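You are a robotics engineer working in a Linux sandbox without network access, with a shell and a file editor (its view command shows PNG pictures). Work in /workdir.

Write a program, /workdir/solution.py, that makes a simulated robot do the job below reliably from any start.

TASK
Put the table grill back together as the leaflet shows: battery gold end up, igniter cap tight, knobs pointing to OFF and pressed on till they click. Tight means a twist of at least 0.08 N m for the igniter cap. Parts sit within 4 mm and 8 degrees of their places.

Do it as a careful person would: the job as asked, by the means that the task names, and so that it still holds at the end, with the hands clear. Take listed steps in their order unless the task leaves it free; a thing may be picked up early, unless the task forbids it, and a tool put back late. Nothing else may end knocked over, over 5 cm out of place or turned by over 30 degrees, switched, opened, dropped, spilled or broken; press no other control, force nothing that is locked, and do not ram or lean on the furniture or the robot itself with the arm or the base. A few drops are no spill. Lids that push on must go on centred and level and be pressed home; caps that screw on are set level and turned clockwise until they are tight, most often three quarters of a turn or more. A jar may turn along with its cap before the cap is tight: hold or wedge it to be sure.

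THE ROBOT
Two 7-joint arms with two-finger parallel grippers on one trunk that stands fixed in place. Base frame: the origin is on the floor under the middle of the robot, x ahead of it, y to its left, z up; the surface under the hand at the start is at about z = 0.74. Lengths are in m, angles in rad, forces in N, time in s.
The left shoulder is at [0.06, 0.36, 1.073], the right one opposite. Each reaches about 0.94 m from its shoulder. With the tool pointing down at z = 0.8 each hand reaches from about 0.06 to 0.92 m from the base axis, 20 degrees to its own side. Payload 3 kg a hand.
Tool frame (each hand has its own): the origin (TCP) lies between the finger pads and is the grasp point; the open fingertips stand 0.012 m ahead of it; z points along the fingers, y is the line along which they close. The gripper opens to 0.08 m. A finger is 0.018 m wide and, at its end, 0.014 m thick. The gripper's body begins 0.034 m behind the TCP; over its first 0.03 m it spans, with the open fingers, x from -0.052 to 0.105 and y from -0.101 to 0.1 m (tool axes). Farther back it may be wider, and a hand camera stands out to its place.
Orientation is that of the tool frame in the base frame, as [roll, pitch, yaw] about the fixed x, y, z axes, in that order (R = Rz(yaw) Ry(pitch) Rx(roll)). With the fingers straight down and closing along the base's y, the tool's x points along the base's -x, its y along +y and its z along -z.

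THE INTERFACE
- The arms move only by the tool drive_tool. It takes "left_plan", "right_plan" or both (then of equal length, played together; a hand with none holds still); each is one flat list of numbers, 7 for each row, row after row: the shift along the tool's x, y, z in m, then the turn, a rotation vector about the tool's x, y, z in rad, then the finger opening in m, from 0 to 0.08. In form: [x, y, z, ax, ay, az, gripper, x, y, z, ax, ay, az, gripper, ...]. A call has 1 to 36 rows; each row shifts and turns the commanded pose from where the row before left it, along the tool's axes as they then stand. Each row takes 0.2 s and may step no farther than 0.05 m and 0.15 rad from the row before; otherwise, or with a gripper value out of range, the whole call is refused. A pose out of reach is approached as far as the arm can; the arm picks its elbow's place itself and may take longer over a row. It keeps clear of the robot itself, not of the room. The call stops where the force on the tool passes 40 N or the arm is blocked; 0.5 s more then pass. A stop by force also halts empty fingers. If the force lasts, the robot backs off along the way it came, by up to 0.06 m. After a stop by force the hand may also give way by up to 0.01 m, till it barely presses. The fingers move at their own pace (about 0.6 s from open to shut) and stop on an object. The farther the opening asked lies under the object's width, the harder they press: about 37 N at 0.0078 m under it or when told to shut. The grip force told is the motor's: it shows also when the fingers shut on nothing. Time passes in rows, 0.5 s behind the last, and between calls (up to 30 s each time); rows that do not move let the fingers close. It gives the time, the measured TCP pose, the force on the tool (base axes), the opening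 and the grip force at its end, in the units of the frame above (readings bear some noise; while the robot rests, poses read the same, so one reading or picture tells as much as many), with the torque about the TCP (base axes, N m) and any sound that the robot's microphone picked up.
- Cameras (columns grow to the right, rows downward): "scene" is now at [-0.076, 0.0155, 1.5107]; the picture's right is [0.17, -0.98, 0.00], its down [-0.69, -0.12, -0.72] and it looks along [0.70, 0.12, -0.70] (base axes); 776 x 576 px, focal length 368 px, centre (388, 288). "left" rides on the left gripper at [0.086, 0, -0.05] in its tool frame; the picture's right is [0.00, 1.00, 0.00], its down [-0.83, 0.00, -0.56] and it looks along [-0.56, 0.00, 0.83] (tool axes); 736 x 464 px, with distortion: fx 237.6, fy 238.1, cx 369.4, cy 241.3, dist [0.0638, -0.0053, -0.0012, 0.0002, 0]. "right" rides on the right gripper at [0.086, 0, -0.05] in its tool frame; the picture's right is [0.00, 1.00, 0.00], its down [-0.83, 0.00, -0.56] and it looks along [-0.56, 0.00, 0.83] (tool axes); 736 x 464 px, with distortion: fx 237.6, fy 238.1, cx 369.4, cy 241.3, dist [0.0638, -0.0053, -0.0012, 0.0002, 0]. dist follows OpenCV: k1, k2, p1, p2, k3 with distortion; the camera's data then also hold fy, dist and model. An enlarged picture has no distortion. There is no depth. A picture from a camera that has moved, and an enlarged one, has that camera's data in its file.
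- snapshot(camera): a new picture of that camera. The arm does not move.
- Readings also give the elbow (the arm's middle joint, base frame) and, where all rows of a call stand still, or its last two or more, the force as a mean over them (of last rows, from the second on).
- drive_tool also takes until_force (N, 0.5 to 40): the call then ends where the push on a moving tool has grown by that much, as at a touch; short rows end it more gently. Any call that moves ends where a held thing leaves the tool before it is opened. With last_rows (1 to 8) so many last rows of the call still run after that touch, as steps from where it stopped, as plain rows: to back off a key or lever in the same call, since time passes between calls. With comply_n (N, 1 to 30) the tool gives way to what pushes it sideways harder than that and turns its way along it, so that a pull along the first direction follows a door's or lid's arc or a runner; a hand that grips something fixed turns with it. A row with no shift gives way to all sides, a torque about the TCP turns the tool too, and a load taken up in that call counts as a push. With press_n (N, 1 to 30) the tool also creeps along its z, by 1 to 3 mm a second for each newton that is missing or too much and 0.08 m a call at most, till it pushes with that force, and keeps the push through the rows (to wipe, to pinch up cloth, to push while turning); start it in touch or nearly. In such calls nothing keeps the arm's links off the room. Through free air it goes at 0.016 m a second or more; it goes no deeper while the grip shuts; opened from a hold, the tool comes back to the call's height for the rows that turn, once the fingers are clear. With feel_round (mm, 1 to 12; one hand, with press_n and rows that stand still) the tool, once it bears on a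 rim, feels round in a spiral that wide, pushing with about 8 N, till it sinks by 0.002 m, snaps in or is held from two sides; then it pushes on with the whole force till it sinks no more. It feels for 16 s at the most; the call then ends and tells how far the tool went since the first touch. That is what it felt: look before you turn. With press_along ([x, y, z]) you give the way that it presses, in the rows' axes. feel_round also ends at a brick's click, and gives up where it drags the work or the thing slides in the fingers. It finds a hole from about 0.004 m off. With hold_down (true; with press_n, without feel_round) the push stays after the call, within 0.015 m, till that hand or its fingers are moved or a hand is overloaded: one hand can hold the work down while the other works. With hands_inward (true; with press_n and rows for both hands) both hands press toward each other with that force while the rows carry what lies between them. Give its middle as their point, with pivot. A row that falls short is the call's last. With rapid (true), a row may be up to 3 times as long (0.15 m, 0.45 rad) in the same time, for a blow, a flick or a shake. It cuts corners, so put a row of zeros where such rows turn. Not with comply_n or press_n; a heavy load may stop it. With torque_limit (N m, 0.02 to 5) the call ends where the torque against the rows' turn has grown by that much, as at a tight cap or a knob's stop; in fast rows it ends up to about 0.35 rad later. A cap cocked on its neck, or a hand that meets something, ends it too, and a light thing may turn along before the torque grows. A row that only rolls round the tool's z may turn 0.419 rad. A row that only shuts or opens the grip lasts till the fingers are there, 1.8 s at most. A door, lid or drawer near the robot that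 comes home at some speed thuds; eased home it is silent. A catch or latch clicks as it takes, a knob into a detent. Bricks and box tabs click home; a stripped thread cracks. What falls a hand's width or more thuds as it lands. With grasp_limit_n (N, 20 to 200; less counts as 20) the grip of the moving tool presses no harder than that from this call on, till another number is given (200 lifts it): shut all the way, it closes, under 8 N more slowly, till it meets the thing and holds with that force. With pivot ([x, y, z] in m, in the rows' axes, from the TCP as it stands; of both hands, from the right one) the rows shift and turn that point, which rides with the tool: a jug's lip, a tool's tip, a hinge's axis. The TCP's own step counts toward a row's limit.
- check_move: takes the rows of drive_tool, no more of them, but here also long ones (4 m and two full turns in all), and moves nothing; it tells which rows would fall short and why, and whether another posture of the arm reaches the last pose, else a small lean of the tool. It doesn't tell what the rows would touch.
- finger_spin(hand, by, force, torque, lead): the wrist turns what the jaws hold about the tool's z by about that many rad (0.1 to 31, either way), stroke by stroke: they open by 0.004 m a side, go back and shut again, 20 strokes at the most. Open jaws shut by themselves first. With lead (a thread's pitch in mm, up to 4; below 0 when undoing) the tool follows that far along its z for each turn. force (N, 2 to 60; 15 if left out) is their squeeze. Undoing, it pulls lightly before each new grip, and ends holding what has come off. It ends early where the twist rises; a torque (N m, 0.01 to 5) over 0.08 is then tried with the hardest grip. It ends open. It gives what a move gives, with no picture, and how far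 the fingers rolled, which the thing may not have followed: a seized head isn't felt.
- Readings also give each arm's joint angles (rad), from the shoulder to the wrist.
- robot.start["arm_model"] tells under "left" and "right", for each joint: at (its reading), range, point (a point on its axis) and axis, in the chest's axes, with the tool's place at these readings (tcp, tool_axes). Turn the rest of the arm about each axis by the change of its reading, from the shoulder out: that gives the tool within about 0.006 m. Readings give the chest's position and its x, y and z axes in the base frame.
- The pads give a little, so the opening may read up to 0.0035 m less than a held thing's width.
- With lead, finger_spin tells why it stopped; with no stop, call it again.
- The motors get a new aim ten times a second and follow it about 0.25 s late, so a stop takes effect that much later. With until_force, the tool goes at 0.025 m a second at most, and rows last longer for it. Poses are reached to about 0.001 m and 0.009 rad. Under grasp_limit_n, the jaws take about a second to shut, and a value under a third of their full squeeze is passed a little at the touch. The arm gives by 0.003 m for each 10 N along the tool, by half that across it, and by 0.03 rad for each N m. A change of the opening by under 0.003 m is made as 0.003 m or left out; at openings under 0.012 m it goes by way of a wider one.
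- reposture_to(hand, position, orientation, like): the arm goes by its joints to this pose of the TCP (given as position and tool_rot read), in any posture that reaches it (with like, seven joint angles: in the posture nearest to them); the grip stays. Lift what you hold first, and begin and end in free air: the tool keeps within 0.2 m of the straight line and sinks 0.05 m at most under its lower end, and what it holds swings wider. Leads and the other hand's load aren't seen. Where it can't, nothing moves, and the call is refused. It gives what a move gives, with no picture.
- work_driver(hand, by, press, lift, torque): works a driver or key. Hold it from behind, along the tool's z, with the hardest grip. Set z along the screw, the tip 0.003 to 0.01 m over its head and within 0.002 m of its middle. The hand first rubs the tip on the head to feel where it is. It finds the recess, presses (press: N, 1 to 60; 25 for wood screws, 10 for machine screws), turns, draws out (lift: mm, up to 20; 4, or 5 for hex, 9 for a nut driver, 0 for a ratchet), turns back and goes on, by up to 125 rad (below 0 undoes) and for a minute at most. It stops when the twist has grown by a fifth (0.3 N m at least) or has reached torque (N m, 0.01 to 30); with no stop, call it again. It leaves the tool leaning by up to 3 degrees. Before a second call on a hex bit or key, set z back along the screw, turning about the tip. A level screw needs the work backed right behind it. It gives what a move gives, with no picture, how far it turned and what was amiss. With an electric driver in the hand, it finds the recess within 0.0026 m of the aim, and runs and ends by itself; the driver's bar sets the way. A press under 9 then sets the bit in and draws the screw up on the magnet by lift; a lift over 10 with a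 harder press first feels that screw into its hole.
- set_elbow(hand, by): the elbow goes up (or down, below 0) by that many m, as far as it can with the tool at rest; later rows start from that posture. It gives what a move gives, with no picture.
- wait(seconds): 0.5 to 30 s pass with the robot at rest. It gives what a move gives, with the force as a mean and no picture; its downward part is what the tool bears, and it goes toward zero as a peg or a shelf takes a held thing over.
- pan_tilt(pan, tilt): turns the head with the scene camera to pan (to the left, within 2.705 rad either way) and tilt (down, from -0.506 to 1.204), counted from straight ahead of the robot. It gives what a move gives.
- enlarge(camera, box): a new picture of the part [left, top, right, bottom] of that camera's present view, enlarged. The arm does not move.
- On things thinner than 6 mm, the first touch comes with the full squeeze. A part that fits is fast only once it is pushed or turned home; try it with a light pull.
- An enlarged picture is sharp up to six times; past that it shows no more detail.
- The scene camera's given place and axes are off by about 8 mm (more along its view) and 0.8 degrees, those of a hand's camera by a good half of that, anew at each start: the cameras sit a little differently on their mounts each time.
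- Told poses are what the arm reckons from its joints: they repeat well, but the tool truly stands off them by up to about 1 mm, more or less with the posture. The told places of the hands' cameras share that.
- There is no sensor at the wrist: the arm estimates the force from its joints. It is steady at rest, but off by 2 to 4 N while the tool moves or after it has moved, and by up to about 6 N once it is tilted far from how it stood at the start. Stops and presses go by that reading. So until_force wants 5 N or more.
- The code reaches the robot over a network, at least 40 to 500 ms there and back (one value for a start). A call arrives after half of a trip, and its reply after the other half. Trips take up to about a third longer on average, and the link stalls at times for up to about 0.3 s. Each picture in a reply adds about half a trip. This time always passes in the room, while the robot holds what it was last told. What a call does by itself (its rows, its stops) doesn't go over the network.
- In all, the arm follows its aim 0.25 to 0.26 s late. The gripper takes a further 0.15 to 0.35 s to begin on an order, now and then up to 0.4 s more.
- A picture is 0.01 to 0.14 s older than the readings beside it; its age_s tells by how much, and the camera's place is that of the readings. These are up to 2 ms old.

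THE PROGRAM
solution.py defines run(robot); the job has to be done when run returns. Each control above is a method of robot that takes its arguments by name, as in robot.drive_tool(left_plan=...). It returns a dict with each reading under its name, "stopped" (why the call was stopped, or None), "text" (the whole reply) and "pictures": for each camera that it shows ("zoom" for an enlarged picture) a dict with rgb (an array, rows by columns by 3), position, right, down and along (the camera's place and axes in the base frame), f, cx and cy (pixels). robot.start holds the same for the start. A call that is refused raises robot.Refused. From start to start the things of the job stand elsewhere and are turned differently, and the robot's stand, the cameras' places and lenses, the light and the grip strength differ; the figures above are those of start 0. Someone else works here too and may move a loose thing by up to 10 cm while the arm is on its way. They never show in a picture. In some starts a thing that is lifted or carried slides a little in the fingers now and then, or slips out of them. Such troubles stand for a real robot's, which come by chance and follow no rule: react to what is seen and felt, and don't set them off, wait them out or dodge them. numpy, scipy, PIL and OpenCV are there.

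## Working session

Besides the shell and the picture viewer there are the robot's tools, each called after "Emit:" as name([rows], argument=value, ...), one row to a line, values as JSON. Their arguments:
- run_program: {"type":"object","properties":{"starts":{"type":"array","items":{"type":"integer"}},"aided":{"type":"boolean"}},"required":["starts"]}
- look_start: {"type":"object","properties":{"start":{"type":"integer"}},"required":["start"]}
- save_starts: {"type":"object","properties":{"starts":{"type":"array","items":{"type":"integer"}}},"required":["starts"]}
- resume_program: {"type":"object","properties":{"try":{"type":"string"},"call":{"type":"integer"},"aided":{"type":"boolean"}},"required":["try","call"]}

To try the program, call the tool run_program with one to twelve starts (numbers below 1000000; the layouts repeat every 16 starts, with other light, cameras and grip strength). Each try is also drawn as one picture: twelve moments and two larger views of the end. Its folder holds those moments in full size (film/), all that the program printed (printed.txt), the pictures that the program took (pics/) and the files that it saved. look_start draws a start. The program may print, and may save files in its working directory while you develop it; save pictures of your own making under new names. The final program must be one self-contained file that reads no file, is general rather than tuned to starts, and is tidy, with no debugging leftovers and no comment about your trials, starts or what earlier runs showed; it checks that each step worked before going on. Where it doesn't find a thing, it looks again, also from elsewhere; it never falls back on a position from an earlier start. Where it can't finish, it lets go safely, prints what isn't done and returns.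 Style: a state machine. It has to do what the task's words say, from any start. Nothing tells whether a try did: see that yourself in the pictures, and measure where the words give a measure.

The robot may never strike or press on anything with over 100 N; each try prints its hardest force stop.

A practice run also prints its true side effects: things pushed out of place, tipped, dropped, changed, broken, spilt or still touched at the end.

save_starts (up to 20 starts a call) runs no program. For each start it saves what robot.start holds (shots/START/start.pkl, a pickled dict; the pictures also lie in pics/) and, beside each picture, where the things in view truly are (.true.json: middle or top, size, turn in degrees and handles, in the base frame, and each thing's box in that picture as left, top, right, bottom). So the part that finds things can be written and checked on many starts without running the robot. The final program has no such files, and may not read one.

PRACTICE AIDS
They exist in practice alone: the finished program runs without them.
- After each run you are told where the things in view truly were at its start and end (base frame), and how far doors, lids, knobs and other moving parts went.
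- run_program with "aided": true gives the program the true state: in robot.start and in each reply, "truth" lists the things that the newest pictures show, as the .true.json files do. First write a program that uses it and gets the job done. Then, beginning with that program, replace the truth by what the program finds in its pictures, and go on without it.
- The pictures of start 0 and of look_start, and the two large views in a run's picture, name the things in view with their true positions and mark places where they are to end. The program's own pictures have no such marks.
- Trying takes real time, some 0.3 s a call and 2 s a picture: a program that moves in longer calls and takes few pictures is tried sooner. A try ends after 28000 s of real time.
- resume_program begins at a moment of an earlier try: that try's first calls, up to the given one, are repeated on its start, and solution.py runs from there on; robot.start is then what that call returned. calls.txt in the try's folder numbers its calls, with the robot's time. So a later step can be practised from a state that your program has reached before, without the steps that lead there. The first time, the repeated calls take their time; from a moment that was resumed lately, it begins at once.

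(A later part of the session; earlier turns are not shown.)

```bash
cd /workdir && ls && ls runs && wc -l src/*.py dev/*.py && cat src/10_geometry.py src/25_kinds.py
```

```text
data
dev
pics
runs
shots
solution.py
src
start0
002_start0
003_start0
004_start0
005_start0
006_start0
007_start0
008_start0
008_start1
008_start2
008_start3
008_start4
008_start5
008_start6
008_start7
009_start0
009_start4
009_start7
010_start7
011_start7
012_start7
013_start0
013_start1
013_start10
013_start11
013_start12
013_start13
013_start2
013_start3
013_start5
013_start6
013_start8
013_start9
   218 src/10_geometry.py
    98 src/20_shapes.py
   103 src/25_kinds.py
   168 src/30_vision.py
   162 src/35_finder.py
   285 src/40_planner.py
   119 src/50_robot.py
   381 src/60_job.py
    15 dev/build.py
    18 dev/e1.py
    20 dev/e2.py
    28 dev/e3.py
    35 dev/e4.py
    44 dev/e5.py
    34 dev/e6.py
     5 dev/ed.py
    51 dev/explib.py
    85 dev/hooks.py
    24 dev/lg.py
     6 dev/lib.py
    46 dev/m_grill.py
    18 dev/m_knob.py
    43 dev/m_new.py
    24 dev/m_pad.py
    44 dev/m_parts.py
    19 dev/m_right.py
    57 dev/meas.py
    15 dev/mont.py
    13 dev/rl.py
     9 dev/sf.py
    65 dev/shapefit.py
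    18 dev/t_cal.py
    26 dev/t_col.py
    21 dev/t_find.py
    20 dev/t_plan.py
  2337 total
import functools
import itertools
import math
from dataclasses import dataclass, field, replace

import cv2
import numpy as np
from scipy import ndimage
from scipy.optimize import least_squares
from scipy.spatial.transform import Rotation

MM = 0.001
DEG = math.pi / 180
TABLE_Z = 0.74
TABLE, STEEL, BEIGE, BLUE, BLACK, GOLD, RED, GREEN, WOOD, OTHER, TAKEN = range(11)


# ---------------------------------------------------------------- frames

def frame(place=(0, 0, 0), yaw=0.0, pitch=0.0, roll=0.0):
    """A 4 x 4 pose."""
    pose = np.eye(4)
    pose[:3, :3] = Rotation.from_euler("xyz", [roll, pitch, yaw]).as_matrix()
    pose[:3, 3] = place
    return pose


def nudge(twist):
    """The pose of a shift (three numbers) and a rotation vector (three more)."""
    pose = np.eye(4)
    pose[:3, :3] = Rotation.from_rotvec(twist[3:]).as_matrix()
    pose[:3, 3] = twist[:3]
    return pose


def twist_of(pose):
    return np.r_[pose[:3, 3], Rotation.from_matrix(pose[:3, :3]).as_rotvec()]


def inv(pose):
    return np.linalg.inv(pose)


def apply(pose, points):
    return np.asarray(points) @ pose[:3, :3].T + pose[:3, 3]


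def shifted(pose, x=0.0, y=0.0, z=0.0):
    """The pose moved along the axes of the frame that it is given in."""
    moved = pose.copy()
    moved[:3, 3] += (x, y, z)
    return moved


def yaw_of(pose):
    return math.atan2(pose[1, 0], pose[0, 0])


def tilt_of(pose):
    return math.acos(np.clip(pose[2, 2], -1, 1))


def wrap(angle):
    return (angle + math.pi) % (2 * math.pi) - math.pi


def unit(vectors):
    return vectors / (np.linalg.norm(vectors, axis=-1, keepdims=True) + 1e-12)


def apart(a, b):
    """Distance and angle between two poses."""
    twist = twist_of(inv(a) @ b)
    return np.linalg.norm(twist[:3]), np.linalg.norm(twist[3:])


# ---------------------------------------------------------------- shapes (written in mm)

class Solid:
    """A convex body through a stack of outlines with equally many corners.

    traced says which edges pictures are matched with ("all", "top", "outline" or "none"), weight how much they count.
    """

    def __init__(self, rings, colour=STEEL, traced="all", weight=1.0):
        rings = np.array(rings, float) * MM
        self.colour, self.traced, self.weight, (self.levels, self.count) = colour, traced, weight, rings.shape[:2]
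        self.corners = rings.reshape(-1, 3)
        self.middle = self.corners.mean(0)
        self.radius = np.linalg.norm(self.corners - self.middle, axis=1).max()
        low, high = rings[:-1], rings[1:]
        sides = np.cross(np.roll(low, -1, 1) - high, np.roll(high, -1, 1) - low).reshape(-1, 3)
        ends = [np.cross(ring, np.roll(ring, -1, 0)).sum(0) for ring in rings[[0, -1]]]
        normals, anchors = unit(np.vstack([sides, ends])), np.vstack([*low, rings[0, 0], rings[-1, 0]])
        self.normals = normals * np.sign(((anchors - self.middle) * normals).sum(1))[:, None]
        self.offsets = (self.normals * anchors).sum(1)

    def edges(self):
        """Each traced edge as its two corners and its two faces."""
        n, top = self.count, self.levels - 1
        levels = {"none": [], "top": [top]}.get(self.traced, range(self.levels))
        for level, i in itertools.product(levels, range(n)):
            here = level * n + i
            yield here, level * n + (i + 1) % n, here - n if level else -2, here if level < top else -1
            if level < top:
                yield here, here + n, here, level * n + (i - 1) % n

    def surface(self, spacing):
        """Points all over the body, and the normals there."""
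        rings, n = self.corners.reshape(self.levels, self.count, 3), self.count
        patches = [(rings[level, [i, (i + 1) % n]], rings[level + 1, [i, (i + 1) % n]], level * n + i)
                   for level in range(self.levels - 1) for i in range(n)]
        patches += [(rings[level, [i, i + 1]], rings[level, [n - 1 - i, n - 2 - i]], face)
                    for level, face in ((0, -2), (-1, -1)) for i in range((n - 1) // 2)]
        points, normals = [], []
        for near, far, face in patches:
            rails = np.linspace(near, far, 1 + math.ceil(np.linalg.norm(far - near, axis=1).max() / spacing))
            width = np.linalg.norm(rails[:, 1] - rails[:, 0], axis=1).max()
            points.append(np.linspace(rails[:, 0], rails[:, 1], 1 + math.ceil(width / spacing)).reshape(-1, 3))
            normals.append(np.tile(self.normals[face], (len(points[-1]), 1)))
        points, normals = np.vstack(points), np.vstack(normals)
        kept = np.unique(np.rint(np.c_[points / (0.6 * spacing), normals]), axis=0, return_index=True)[1]
        return points[kept], normals[kept]

    def contains(self, points):
        return (points @ self.normals.T < self.offsets).all(1)

    def hides(self, points, eye):
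        """Which of the points lie behind this body, seen from the eye."""
        rays, hidden = eye - points, np.zeros(len(points), bool)
        near = np.linalg.norm(np.cross(unit(rays), self.middle - points), axis=1) < self.radius
        rate = rays[near] @ self.normals.T + 1e-15
        cross = (self.offsets - 0.08 * MM - points[near] @ self.normals.T) / rate
        enter = np.where(rate < 0, cross, 0).max(1, initial=0)
        hidden[near] = enter < np.where(rate > 0, cross, 1).min(1, initial=1)
        return hidden


def oblong(length, width, z, x=0.0, y=0.0, corner=0.0):
    """A level outline, with round corners if a radius is given."""
    points = []
    for quarter, (sx, sy) in enumerate([(1, 1), (-1, 1), (-1, -1), (1, -1)]):
        for angle in np.linspace(quarter, quarter + 1, 6 if corner else 1) * math.pi / 2:
            points.append([x + sx * (length / 2 - corner) + corner * math.cos(angle),
                           y + sy * (width / 2 - corner) + corner * math.sin(angle), z])
    return np.array(points)


def circle(radius, z, x=0.0, y=0.0, count=32):
    angles = np.arange(count) * 2 * math.pi / count
    return np.c_[x + radius * np.cos(angles), y + radius * np.sin(angles), np.full(count, z)]


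def box(x0, x1, y0, y1, z0, z1, colour=STEEL, traced="all"):
    return Solid([oblong(abs(x1 - x0), abs(y1 - y0), z, (x0 + x1) / 2, (y0 + y1) / 2) for z in (z0, z1)],
                 colour, traced)


def post(profile, colour=STEEL, traced="all", x=0.0, y=0.0, count=32):
    """An upright round body from pairs of radius and height."""
    return Solid([circle(radius, z, x, y, count) for radius, z in profile], colour, traced)


def rod(profile, y, z, count, weight):
    """A round body along x from pairs of radius and x."""
    return Solid([circle(radius, x, y, z, count)[:, [2, 0, 1]] for radius, x in profile], STEEL, "outline", weight)


class Shape:
    """A thing made of solids, with sample points along its edges."""

    def __init__(self, solids, spacing=1.5):
        self.solids = solids
        self.corners = np.vstack([solid.corners for solid in solids])
        rows, first = [], 0
        for number, solid in enumerate(solids):
            for a, b, face, other in solid.edges():
                n, m = solid.normals[face], solid.normals[other]
                sharp = n @ m < 0.9 and solid.traced != "outline"
                count = max(1, round(np.linalg.norm(solid.corners[a] - solid.corners[b]) / MM / spacing * solid.weight))
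                rows += [[first + a, first + b, (k + 0.5) / count, sharp, number, *n, *m] for k in range(count)]
            first += len(solid.corners)
        self.rows = np.array(rows).reshape(-1, 11)
        points, n, m = self.samples()[0], self.rows[:, 5:8], self.rows[:, 8:]
        free = np.ones(len(points), bool)
        for number, solid in enumerate(solids):
            for side in (n + m, n - m, m - n):
                free &= ~solid.contains(points + 0.15 * MM * unit(side)) | (self.rows[:, 4] == number)
        self.rows = self.rows[free]
        self.points, self.along = self.samples()
        self.low, self.high = self.corners.min(0), self.corners.max(0)
        self.middle = (self.low + self.high) / 2

    def samples(self):
        a, b = (self.corners[self.rows[:, k].astype(int)] for k in (0, 1))
        return a + (b - a) * self.rows[:, 2:3], unit(b - a)

    @functools.cache
    def surface(self, spacing):
        """Points all over the thing, with their normals and colours."""
        parts = [solid.surface(spacing) for solid in self.solids]
        colours = [np.full(len(points), solid.colour) for solid, (points, _) in zip(self.solids, parts)]
        return *map(np.vstack, zip(*parts)), np.concatenate(colours)

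    def hides(self, points, eye):
        hidden = np.zeros(len(points), bool)
        for solid in self.solids:
            hidden[~hidden] = solid.hides(points[~hidden], eye)
        return hidden

    def seen_from(self, eye):
        """The numbers of the samples that show as edges from there."""
        rays = unit(eye - self.points)
        a, b = (rays * self.rows[:, 5:8]).sum(1), (rays * self.rows[:, 8:]).sum(1)
        shown = (a * b < 0) | ((self.rows[:, 3] > 0) & (np.minimum(a, b) > 0.12))
        index = np.flatnonzero(shown & (np.abs((rays * self.along).sum(1)) < 0.96))
        return index[~self.hides(self.points[index], eye)]



# ---------------------------------------------------------------- how the parts are held and where they go

FINGERS_DOWN = np.diag([-1.0, 1.0, -1.0])
TIP = 12.4 * MM


def tool_pose(place, heading=0.0, roll=0.0, lean=0.0):
    """Fingers down and closing along y; then leant about that line (tips forward), rolled and turned."""
    pose = frame(place)
    pose[:3, :3] = Rotation.from_euler("ZXY", [heading, roll, -lean]).as_matrix() @ FINGERS_DOWN
    return pose


@dataclass(eq=False)
class Grip:
    pose: np.ndarray  # of the tool, in the part's axes
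    width: float
    opening: float
    cost: float


@dataclass(eq=False)
class Kind:
    name: str
    shape: Shape
    colour: int  # by which it is spotted
    turns: int = 1  # it is the same again after this share of a full turn
    grips: list = field(default_factory=list)
    tops: list = field(default_factory=list)  # spots (mm) by which fingertips can slide it along
    entry: float = 0.0  # this far over its seat it first meets its guides
    drop: float = 0.0  # it may be let go this far over its seat
    rests: list = field(default_factory=lambda: [np.eye(4)])

    def likes(self, pose):
        """The poses that are as good as this one."""
        return [pose @ frame(yaw=2 * math.pi * k / self.turns) for k in range(self.turns)]


@dataclass(eq=False)
class Thing:
    kind: Kind
    pose: np.ndarray


def grips(width, floor, yaws=(0,), offsets=(0,), leans=range(-35, 36, 5), y=0.0, balance=0.0, cost=0.0):
    """Grips across a width (mm) with the fingers' lowest corner at the height floor, offset along the part's x."""
    made = []
    for yaw, offset, lean, gap in itertools.product(yaws, offsets, leans, (6, 3.5)):
        sine = math.sin(lean * DEG)
        tips = frame([offset * MM, y * MM, 0], yaw * DEG) @ tool_pose(
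            [8 * sine * MM, 0, (floor + 9 * abs(sine)) * MM], lean=lean * DEG)
        made.append(Grip(tips @ frame([0, 0, -TIP]), width * MM, max(width + 2 * gap, 13) * MM,
                         cost + (lean / 30) ** 2 + ((offset - balance) / 45) ** 2 + 0.4 * (gap < 6)))
    return made


def rolled(upright, height, angle):
    """The same grips, also rolled both ways round a tube that lies along x at that height (mm)."""
    axis = frame([0, 0, height * MM])
    return [Grip(axis @ frame(roll=roll) @ inv(axis) @ grip.pose, grip.width, grip.opening, grip.cost + abs(roll))
            for grip in upright for roll in (0, angle * DEG, -angle * DEG)]


GRILL = Kind("grill", GRILL_SHAPE, STEEL)
LEAFLET = Kind("leaflet", LEAFLET_SHAPE, STEEL)
HOLDER = Kind("battery holder", HOLDER_SHAPE, WOOD, 4)
CUP = Kind("grease cup", CUP_SHAPE, STEEL, 2, grips(35.8, 8, offsets=range(-30, 31, 10)), [], 4 * MM, 12 * MM)
BURNER = Kind("burner", BURNER_SHAPE, GOLD, 1,
              rolled(grips(17.9, 6.5, (0, 180), range(-42, 29, 14), balance=-10), 11.3, 8),
              [(-67, 0, 20.2)], 23 * MM, 19 * MM)
TRAY = Kind("tray", TRAY_SHAPE, BLUE, 2, grips(49.8, 2, offsets=range(-60, 61, 15)),
            [(0, 0, 11.5), (38.5, 0, 11.5), (-38.5, 0, 11.5)], 8 * MM, 6 * MM)
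BRIQUETTE = Kind("briquette", BRIQUETTE_SHAPE, BEIGE, 2,
                 grips(40.9, 7, offsets=(-8, 0, 8)) + grips(33.1, 7, (90,), cost=0.5),
                 [(0, 0, 23.6)], 8 * MM, 4.5 * MM)
GRATE = Kind("grate", GRATE_SHAPE, STEEL, 1, grips(5.2, 17, (0, 180), range(-24, 25, 12), y=-48.6),
             [(0, 14, 7.1), (55, 14, 7.1), (-55, 14, 7.1)], 10 * MM, 2 * MM)
BATTERY = Kind("battery", BATTERY_SHAPE, GOLD, 24, grips(14, 37), [], 39 * MM, 15 * MM, [frame([0, 0, 4 * MM])])
CAP = Kind("igniter cap", CAP_SHAPE, BLACK, 24, grips(30.9, 13), [], 11 * MM)
KNOB = Kind("knob", KNOB_SHAPE, BLACK, 1, grips(11, 13, (0, 180)), [(0, 0, 27.2)], 10 * MM)


@dataclass(eq=False)
class Seat:
    kind: Kind
    pose: np.ndarray  # in the axes of the grill, or of the part on the seat that it lies in
    within: "Seat" = None
    thing: Thing = None


def leaflet_seats():
    """Every part's place, in the order of the leaflet's steps."""
    def seat(kind, x, y, z, yaw=0.0, within=None):
        return Seat(kind, frame(np.array([x, y, z]) * MM, yaw), within)

    trays = [seat(TRAY, BAY_X, y, 54.8) for y in (BAY_Y, -BAY_Y)]
    return [seat(CUP, BAY_X, 0, 28), seat(BURNER, BAY_X, BAY_Y, 31), seat(BURNER, BAY_X, -BAY_Y, 31), *trays,
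            *[seat(BRIQUETTE, (k - 1.5) * POCKET, 0, 4, within=tray) for tray in trays for k in range(4)],
            seat(GRATE, BAY_X, BAY_Y, 87.8, math.pi), seat(GRATE, BAY_X, -BAY_Y, 87.8),
            seat(BATTERY, PANEL_X, 0, 33.5), seat(CAP, PANEL_X, 0, 60),
            seat(KNOB, PANEL_X, STEM_Y, 61.5), seat(KNOB, PANEL_X, -STEM_Y, 61.5)]
```

```bash
cd /workdir && cat src/60_job.py
```

```text
# ---------------------------------------------------------------- what is known of the table

WORKTOP = [[x, y, z] for x, z in ((0.5, TABLE_Z), (1.15, 1.05)) for y in (-0.6, 0.85)]
UNITS = np.array([0.5 * MM] * 3 + [0.002] * 3)


def corners_of(thing):
    return apply(thing.pose, thing.kind.shape.corners)


def bodies(things):
    return [(thing.kind.shape, thing.pose) for thing in things]


class Bench:
    """The grill, its seats, and all things as they were last seen."""

    def __init__(self):
        self.grill, self.seats = Thing(GRILL, np.eye(4)), leaflet_seats()
        self.things, self.outline = [self.grill], None

    def fitted(self):
        return [self.grill] + [seat.thing for seat in self.seats if seat.thing]

    def loose(self):
        return [thing for thing in self.things if thing not in self.fitted()]

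    def strays(self):
        """Loose parts that lie in or on the grill."""
        return [thing for thing in self.loose() if corners_of(thing)[:, 2].min() > TABLE_Z + 0.015]

    def besides(self, thing):
        return [other for other in self.things if other is not thing]

    def missing(self):
        kinds = [GRILL, LEAFLET, HOLDER] + [seat.kind for seat in self.seats]
        for thing in self.things:
            kinds.remove(thing.kind)
        return kinds

    def goal(self, seat, near=None):
        """A seat's pose; of those that are as good, the one nearest to a given pose."""
        pose = (seat.within.thing if seat.within else self.grill).pose @ seat.pose
        return pose if near is None else min(seat.kind.likes(pose), key=lambda like: apart(like, near)[1])

    def refit(self, view, thing, spans, slack=np.zeros(6), hand=None, pivot=None, least=0.6):
        """Brings a thing's pose up to date from a picture. Returns whether it was found."""
        blockers = bodies(self.besides(thing)) + ([hand.body] if hand else [])
        pose, support = fit(view, thing.kind.shape, thing.pose, spans, slack, blockers, pivot)
        if support >= least:
            change = pose @ inv(thing.pose)
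            for rider in self.fitted() if thing is self.grill else [thing]:
                rider.pose = change @ rider.pose
        return support >= least

    def follow(self, view, thing, hand, shift, turn, least=0.6):
        """The same for a thing that can only have slid and turned on what it rests on."""
        turn *= thing.kind.turns <= 4 or tilt_of(thing.pose) > 0.5
        return self.refit(view, thing, [shift, shift, 0, 0, 0, turn], [0, 0, 0.5 * MM, 0, 0, 0], hand, least=least)


def align_mount(hand, grill, pads, sightings):
    """Finds the camera's mount and the grill's pose that explain how the pads and the grill were seen."""
    def poses(values):
        return nudge(values[:6]), grill.pose @ frame(values[6:9], values[9])

    def misses(values):
        (mount, pose), lift = poses(values), frame([0, 0, 0.07])
        return np.concatenate([twist_of(inv(pose @ lift) @ told @ mount @ seen @ lift) / UNITS
                               for told, seen in sightings] + [(pads[0] @ mount @ pads[1])[:3, 3] / (0.2 * MM)])

    guess = np.r_[twist_of(hand.camera.mount), np.zeros(4)]
    hand.camera.mount, grill.pose = poses(least_squares(misses, guess, loss="soft_l1").x)


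# ---------------------------------------------------------------- the job

CAP_TORQUE = 0.2  # N m; tight is 0.08


class Assembly:
    """A state machine: each state does one step, checks it, and returns the next state or raises Trouble."""

    def __init__(self, robot):
        self.link, self.bench = Link(robot), Bench()
        self.scene = Camera(self.link, "scene")
        self.hands = {name: Hand(self.link, name) for name in SIDES}
        self.uncalibrated = [*self.hands.values(), self.scene]
        self.move = self.hand = self.thing = None
        self.held = None  # the pose of the part in the tool's axes
        self.patience, self.moves_left, self.bumps = 25, 90, 0

    def run(self):
        state = self.find_grill
        while state and self.patience > -4:
            try:
                state = state()
            except Trouble as trouble:
                print(f"{state.__name__}: {trouble}")
                state, self.patience = self.recover, self.patience - 1
        undone = [seat.kind.name for seat in self.bench.seats if not seat.thing]
        print(f"Not fitted: {', '.join(undone)}." if undone else "The grill is put together.")

    # ---- states that look

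    def find_grill(self):
        self.park(*self.hands.values())
        chart = Chart(self.scene.look(WORKTOP), 1)
        found = spot(chart, [GRILL], [], chart.table_outline(), (0.02, 0.015, 0.02))
        if not found:
            raise Trouble("the grill is not in sight")
        foot = chart.ground(chart.project(found[0].pose[:3, 3]), TABLE_Z)[0]
        self.bench.grill.pose = frame(foot, yaw_of(found[0].pose))
        return self.calibrate_hand

    def calibrate_hand(self):
        """Finds how a hand's camera is mounted, from its pads and from three views of the grill."""
        hand, grill, sightings = self.uncalibrated[0], self.bench.grill, []
        if hand is self.scene:
            return self.calibrate_scene
        side, place = SIDES[hand.name], grill.pose[:3, 3] + [-0.07, 0, 0.18]
        line = (place - shoulder(hand.name)) * [1, 1, 0]
        place -= unit(line) * max(np.linalg.norm(line) - 0.76, 0)
        for heading, lean in ((0.7, 0), (-0.2, 0.35), (-1.3, 0)):
            self.go(hand, tool_pose(place, side * heading, lean=lean), 0.02)
            if not sightings:
                shape, tool = hand.body
                view = hand.look(apply(tool, shape.points), 0.02)
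                seen, support = fit(view, shape, tool, [0.018] * 3 + [0] * 3, [0] * 3 + [0.015] * 3, pivot=tool)
                if support < 0.6:
                    raise Trouble(f"the {hand.name} camera does not show the fingers")
                pads = inv(tool) @ view.told, inv(view.pose) @ seen
                hand.camera.mount = inv(pads[1] @ pads[0])
            view = hand.look(corners_of(grill), 0.02)
            reach = 0.008 if sightings else 0.05
            seen, support = fit(view, GRILL_SHAPE, grill.pose, [reach, reach, 0.008, 0, 0, 0.06],
                                [0, 0, 0, 0.03, 0.03, 0], [hand.body])
            if support < 0.65:
                raise Trouble(f"the {hand.name} camera does not show the grill")
            sightings.append((view.told, inv(view.pose) @ seen))
            align_mount(hand, grill, pads, sightings)
        self.uncalibrated.remove(hand)
        return self.calibrate_hand

    def calibrate_scene(self):
        self.park(*self.hands.values())
        view = self.scene.look(corners_of(self.bench.grill), 0.04)
        seen, support = fit(view, GRILL_SHAPE, self.bench.grill.pose, [0.045, 0.045, 0.04, 0, 0, 0.05],
                            [0, 0, 0, 0.02, 0.02, 0])
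        if support < 0.65:
            raise Trouble("the scene camera does not show the grill where the hands saw it")
        self.scene.mount = inv(view.told) @ self.bench.grill.pose @ inv(seen) @ view.pose
        self.uncalibrated.remove(self.scene)
        return self.survey

    def survey(self):
        """Finds all things on the table anew, with the arms out of the way."""
        bench = self.bench
        self.park(*self.hands.values())
        if not bench.refit(self.scene.look(corners_of(bench.grill), 0.1), bench.grill, [0.11, 0.11, 0, 0, 0, 0.3]):
            raise Trouble("the grill is not in sight")
        chart = Chart(self.scene.look(WORKTOP), 1)
        bench.outline, bench.things = chart.table_outline(), bench.fitted() + bench.strays()
        bench.things += spot(chart, [LEAFLET], bench.things, bench.outline, (0.02, 0.02, 0))
        low, high = bench.outline[:, 1].min() + 0.2, bench.outline[:, 1].max() - 0.2
        for y in np.linspace(low, high, math.ceil((high - low) / 0.28) + 1):
            view = self.scene.look([[0.5, y, TABLE_Z], [1.02, y, TABLE_Z + 0.04],
                                    [0.75, y - 0.24, TABLE_Z], [0.75, y + 0.24, TABLE_Z]])
            bench.things += spot(Chart(view), bench.missing(), bench.things, bench.outline)
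        return self.choose

    # ---- states that move a part

    def choose(self):
        bench = self.bench
        empty = [seat for seat in bench.seats if not seat.thing]
        self.moves_left, self.bumps = self.moves_left - 1, 0
        if not empty or self.moves_left < 0 or self.patience <= 0:
            return self.finish
        kind = empty[0].kind
        loose = bench.strays()[:1] or [thing for thing in bench.loose() if thing.kind is kind]
        if not loose:
            raise Trouble(f"no {kind.name} is in sight")
        self.move = next_move(bench.things, loose, bench.outline,
                              {seat: bench.goal(seat) for seat in empty if seat.kind is loose[0].kind})
        if not self.move:
            raise Trouble(f"there is no way to move a {kind.name}")
        self.hand, self.thing = self.hands[self.move.hand], self.move.thing
        self.thing.pose = self.move.pick.pose
        return self.approach

    def approach(self):
        """Goes over the part and looks where exactly it and its neighbours lie."""
        bench, hand, thing, grip = self.bench, self.hand, self.thing, self.move.grip
        self.go(hand, shifted(thing.pose @ grip.pose, z=0.065), grip.opening)
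        view = hand.look(corners_of(thing), 0.05)
        if not bench.follow(view, thing, hand, 0.009, 0.08):
            bench.things.remove(thing)
            raise Trouble(f"the {thing.kind.name} is no longer where it was")
        for other in bench.loose():
            if other is not thing and other.kind is not LEAFLET and view.inside(view.project(corners_of(other))).all():
                bench.follow(view, other, hand, 0.009, 0.08)
        if np.isinf(rate(Relief(bench.besides(thing)), hand.name, grip, thing.pose[None], grip.opening)[0]):
            return self.choose
        return self.grasp if grip.width else self.slide

    def slide(self):
        """Draws the part along the table under the shut fingertips."""
        hand, thing, move = self.hand, self.thing, self.move
        if not hand.sink(thing.pose @ move.grip.pose, 3 * MM):
            raise Trouble(f"something is in the way over the {thing.kind.name}")
        hand.press(8)
        start = hand.pose
        hand.move(shifted(start, *(move.place.pose - thing.pose)[:2, 3]), step=0.008, press_n=8,
                  press_along=[float(v) for v in -start[2, :3]])
        thing.pose = shifted(thing.pose, *(hand.pose - start)[:2, 3])
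        hand.lift(0.065)
        if not self.bench.follow(hand.look(corners_of(thing), 0.04), thing, hand, 0.025, 0.5):
            raise Trouble(f"the {thing.kind.name} has not followed the fingertips")
        return self.choose

    def grasp(self):
        hand, thing, grip = self.hand, self.thing, self.move.grip
        if not hand.sink(thing.pose @ grip.pose, 0.02, 0):
            raise Trouble(f"something is in the way beside the {thing.kind.name}")
        hand.set_jaws(0, grasp_limit_n=20 if thing.kind is CUP else 200)
        if not self.holds():
            hand.set_jaws(grip.opening)
            raise Trouble(f"the {thing.kind.name} is not between the fingers")
        self.held = inv(grip.pose)
        if not hand.lift(0.04, 0.01):
            raise Trouble(f"the {thing.kind.name} has not come along")
        return self.carry

    def carry(self):
        """Takes the part over its place and looks how it sits in the fingers."""
        bench, hand, thing, move = self.bench, self.hand, self.thing, self.move
        relief, tool = Relief(bench.besides(thing)), move.place.pose @ inv(self.held)
        rise = max(relief.hand_rise(hand.name, tool[None], hand.width)[0, 3] + 0.005, thing.kind.entry + 0.025,
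                   relief.rise(thing.kind.shape.surface(6 * MM), move.place.pose[None])[0, 3] + 0.012)
        if not hand.travel(shifted(tool, z=rise), relief, load=(thing.kind.shape, self.held)) or not self.holds():
            raise Trouble(f"the {thing.kind.name} has not arrived")
        thing.pose = hand.pose @ self.held
        view = hand.look(corners_of(thing), 0.02)
        seen = any(bench.refit(view, thing, [shift, 0, shift, 0.03, turn, 0], [0, MM, 0, 0, 0, 0.02], hand, hand.pose, least)
                   for shift, turn, least in ((0.008, 0.15, 0.72), (0.018, 0.6, 0.6)))
        self.held = inv(hand.pose) @ thing.pose
        if move.seat and not seen:
            raise Trouble(f"the {thing.kind.name} has slipped in the fingers")
        return self.aim if move.seat else self.set_down

    def aim(self):
        """Looks where exactly the seat is, and whether the hand has room there as it holds the part now."""
        bench, hand, thing, move = self.bench, self.hand, self.thing, self.move
        view = hand.look([move.place.pose[:3, 3]], 0.13)
        if not bench.follow(view, bench.grill, hand, 0.005, 0.03, 0.5):
            raise Trouble("the grill is no longer where it was")
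        if move.seat.within:
            bench.follow(view, move.seat.within.thing, hand, 0.002, 0.01)
        goal, grip = bench.goal(move.seat, thing.pose), replace(move.grip, pose=inv(self.held))
        cost, rise = rate(Relief(bench.besides(thing)), hand.name, grip, goal[None], release_opening(grip), thing.kind.drop)
        distance, angle = apart(grip.pose, move.grip.pose)
        if np.isinf(cost[0]) and (distance > 3 * MM or angle > 0.04):
            raise Trouble(f"the {thing.kind.name} cannot be put in as it is held now")
        move.place = Stand(cost[0], goal, rise[0] if np.isfinite(cost[0]) else move.place.rise)
        return {CAP: self.set_cap_on, KNOB: self.press_knob_on}.get(thing.kind, self.set_down)

    def set_down(self):
        hand, move = self.hand, self.move
        tool, rise = move.place.pose @ inv(self.held), move.place.rise + 0.5 * MM
        hand.sink(tool, max(self.thing.kind.entry, rise) + 0.008, rise)
        if move.seat and hand.pose[2, 3] > tool[2, 3] + rise + 2.5 * MM and self.holds():
            self.bumps += 1
            if self.bumps < 3:
                return self.carry
            hand.press(8, feel_round=3)
        return self.let_go

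    def press_knob_on(self):
        hand, tool = self.hand, self.move.place.pose @ inv(self.held)
        hand.sink(tool, 0.02, 0.012)
        clicked = hand.press(8)
        if not clicked and hand.pose[2, 3] > tool[2, 3] + 5 * MM:
            clicked = hand.press(12, feel_round=3)
        if clicked or hand.press(18) or hand.press(30):
            return self.let_go
        self.bumps += 1
        if not hand.move(shifted(hand.pose, z=0.04), step=0.003, until_force=8):
            return self.let_go
        if self.bumps >= 3:
            raise Trouble("the knob does not click")
        return self.carry

    def set_cap_on(self):
        hand, tool = self.hand, self.move.place.pose @ inv(self.held)
        hand.sink(tool, 0.028, 0.013)
        hand.press(6)
        if hand.pose[2, 3] > tool[2, 3] + 9 * MM:
            self.bumps += 1
            if self.bumps >= 3:
                raise Trouble("the cap does not go onto its neck")
            return self.carry
        hand.set_jaws(release_opening(self.move.grip))
        self.held, self.thing.pose = None, shifted(self.move.place.pose, z=0.003)
        return self.screw_cap_down

    def screw_cap_down(self):
        """Turns the cap in strokes that keep the fingers off the firebox, until it resists twice running."""
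        hand, cap, seat = self.hand, self.thing, self.move.place.pose
        start, stalls = tool_pose(seat[:3, 3] + [0, 0, 0.028], yaw_of(self.bench.grill.pose) + 0.7), 0
        for _ in range(30):
            hand.move(start)
            reply = self.link.call("finger_spin", hand=hand.name, by=1.6, force=30, torque=CAP_TORQUE, lead=2)
            stalls = stalls + 1 if "twist" in (reply["stopped"] or "") else 0
            if stalls == 2:
                hand.move(start)
                hand.lift(0.06)
                cap.pose = seat
                return self.check
        raise Trouble("the cap does not get tight")

    def let_go(self):
        self.hand.set_jaws(release_opening(self.move.grip))
        self.held, self.thing.pose = None, self.move.place.pose
        self.hand.lift(0.065)
        return self.check

    def check(self):
        """Looks how the part has come to lie. It counts as fitted only if it is in its seat."""
        bench, hand, thing, move = self.bench, self.hand, self.thing, self.move
        view, turns = hand.look(corners_of(thing), 0.03), thing.kind.turns <= 4
        if not any(bench.refit(view, thing, [shift, shift, 0.009, tilt, tilt, turn * turns], [0, 0, 0, 0.05, 0.05, 0], hand)
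                   for shift, tilt, turn in ((0.005, 0, 0.1), (0.012, 0.3, 0.3))):
            bench.things.remove(thing)
            raise Trouble(f"the {thing.kind.name} is not where it was let go")
        distance, angle = apart(thing.pose, move.place.pose)
        if move.seat and distance < 3 * MM and angle < 4 * DEG:
            move.seat.thing = thing
        elif move.seat:
            print(f"The {thing.kind.name} lies {distance / MM:.1f} mm and {angle / DEG:.1f} degrees off its seat.")
        return self.choose

    # ---- states that get out of trouble, and the end

    def recover(self):
        """Has a part that is still held laid down on the table; then everything is looked at again."""
        bench, hand, thing, move = self.bench, self.hand, self.thing, self.move
        self.link.call("wait", seconds=1)
        if self.held is not None and self.holds():
            hold = {(hand.name, move.grip): move.pick}
            relay = relay_move(Relief(bench.besides(thing)), bench.outline, thing, hold, hold)[0]
            self.move = relay or replace(move, place=move.pick, seat=None)
            return self.carry
        if self.held is not None:
            bench.things.remove(thing)
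            self.held = None
        return self.finish if self.patience <= 0 else self.find_grill if self.uncalibrated else self.survey

    def finish(self):
        self.park(*self.hands.values())

    # ---- helpers

    def holds(self):
        return -4.5 * MM < self.hand.width - self.move.grip.width < 2.5 * MM and self.hand.width > MM

    def go(self, hand, target, opening=None):
        self.park(*(other for other in self.hands.values() if other is not hand))
        if not hand.travel(target, Relief(self.bench.things), opening):
            raise Trouble(f"the {hand.name} hand has not got where it should")

    def park(self, *hands):
        for hand in hands:
            if apart(hand.pose, hand.home)[0] > 0.03:
                hand.travel(hand.home, Relief(self.bench.things))


def run(robot):
    Assembly(robot).run()
```

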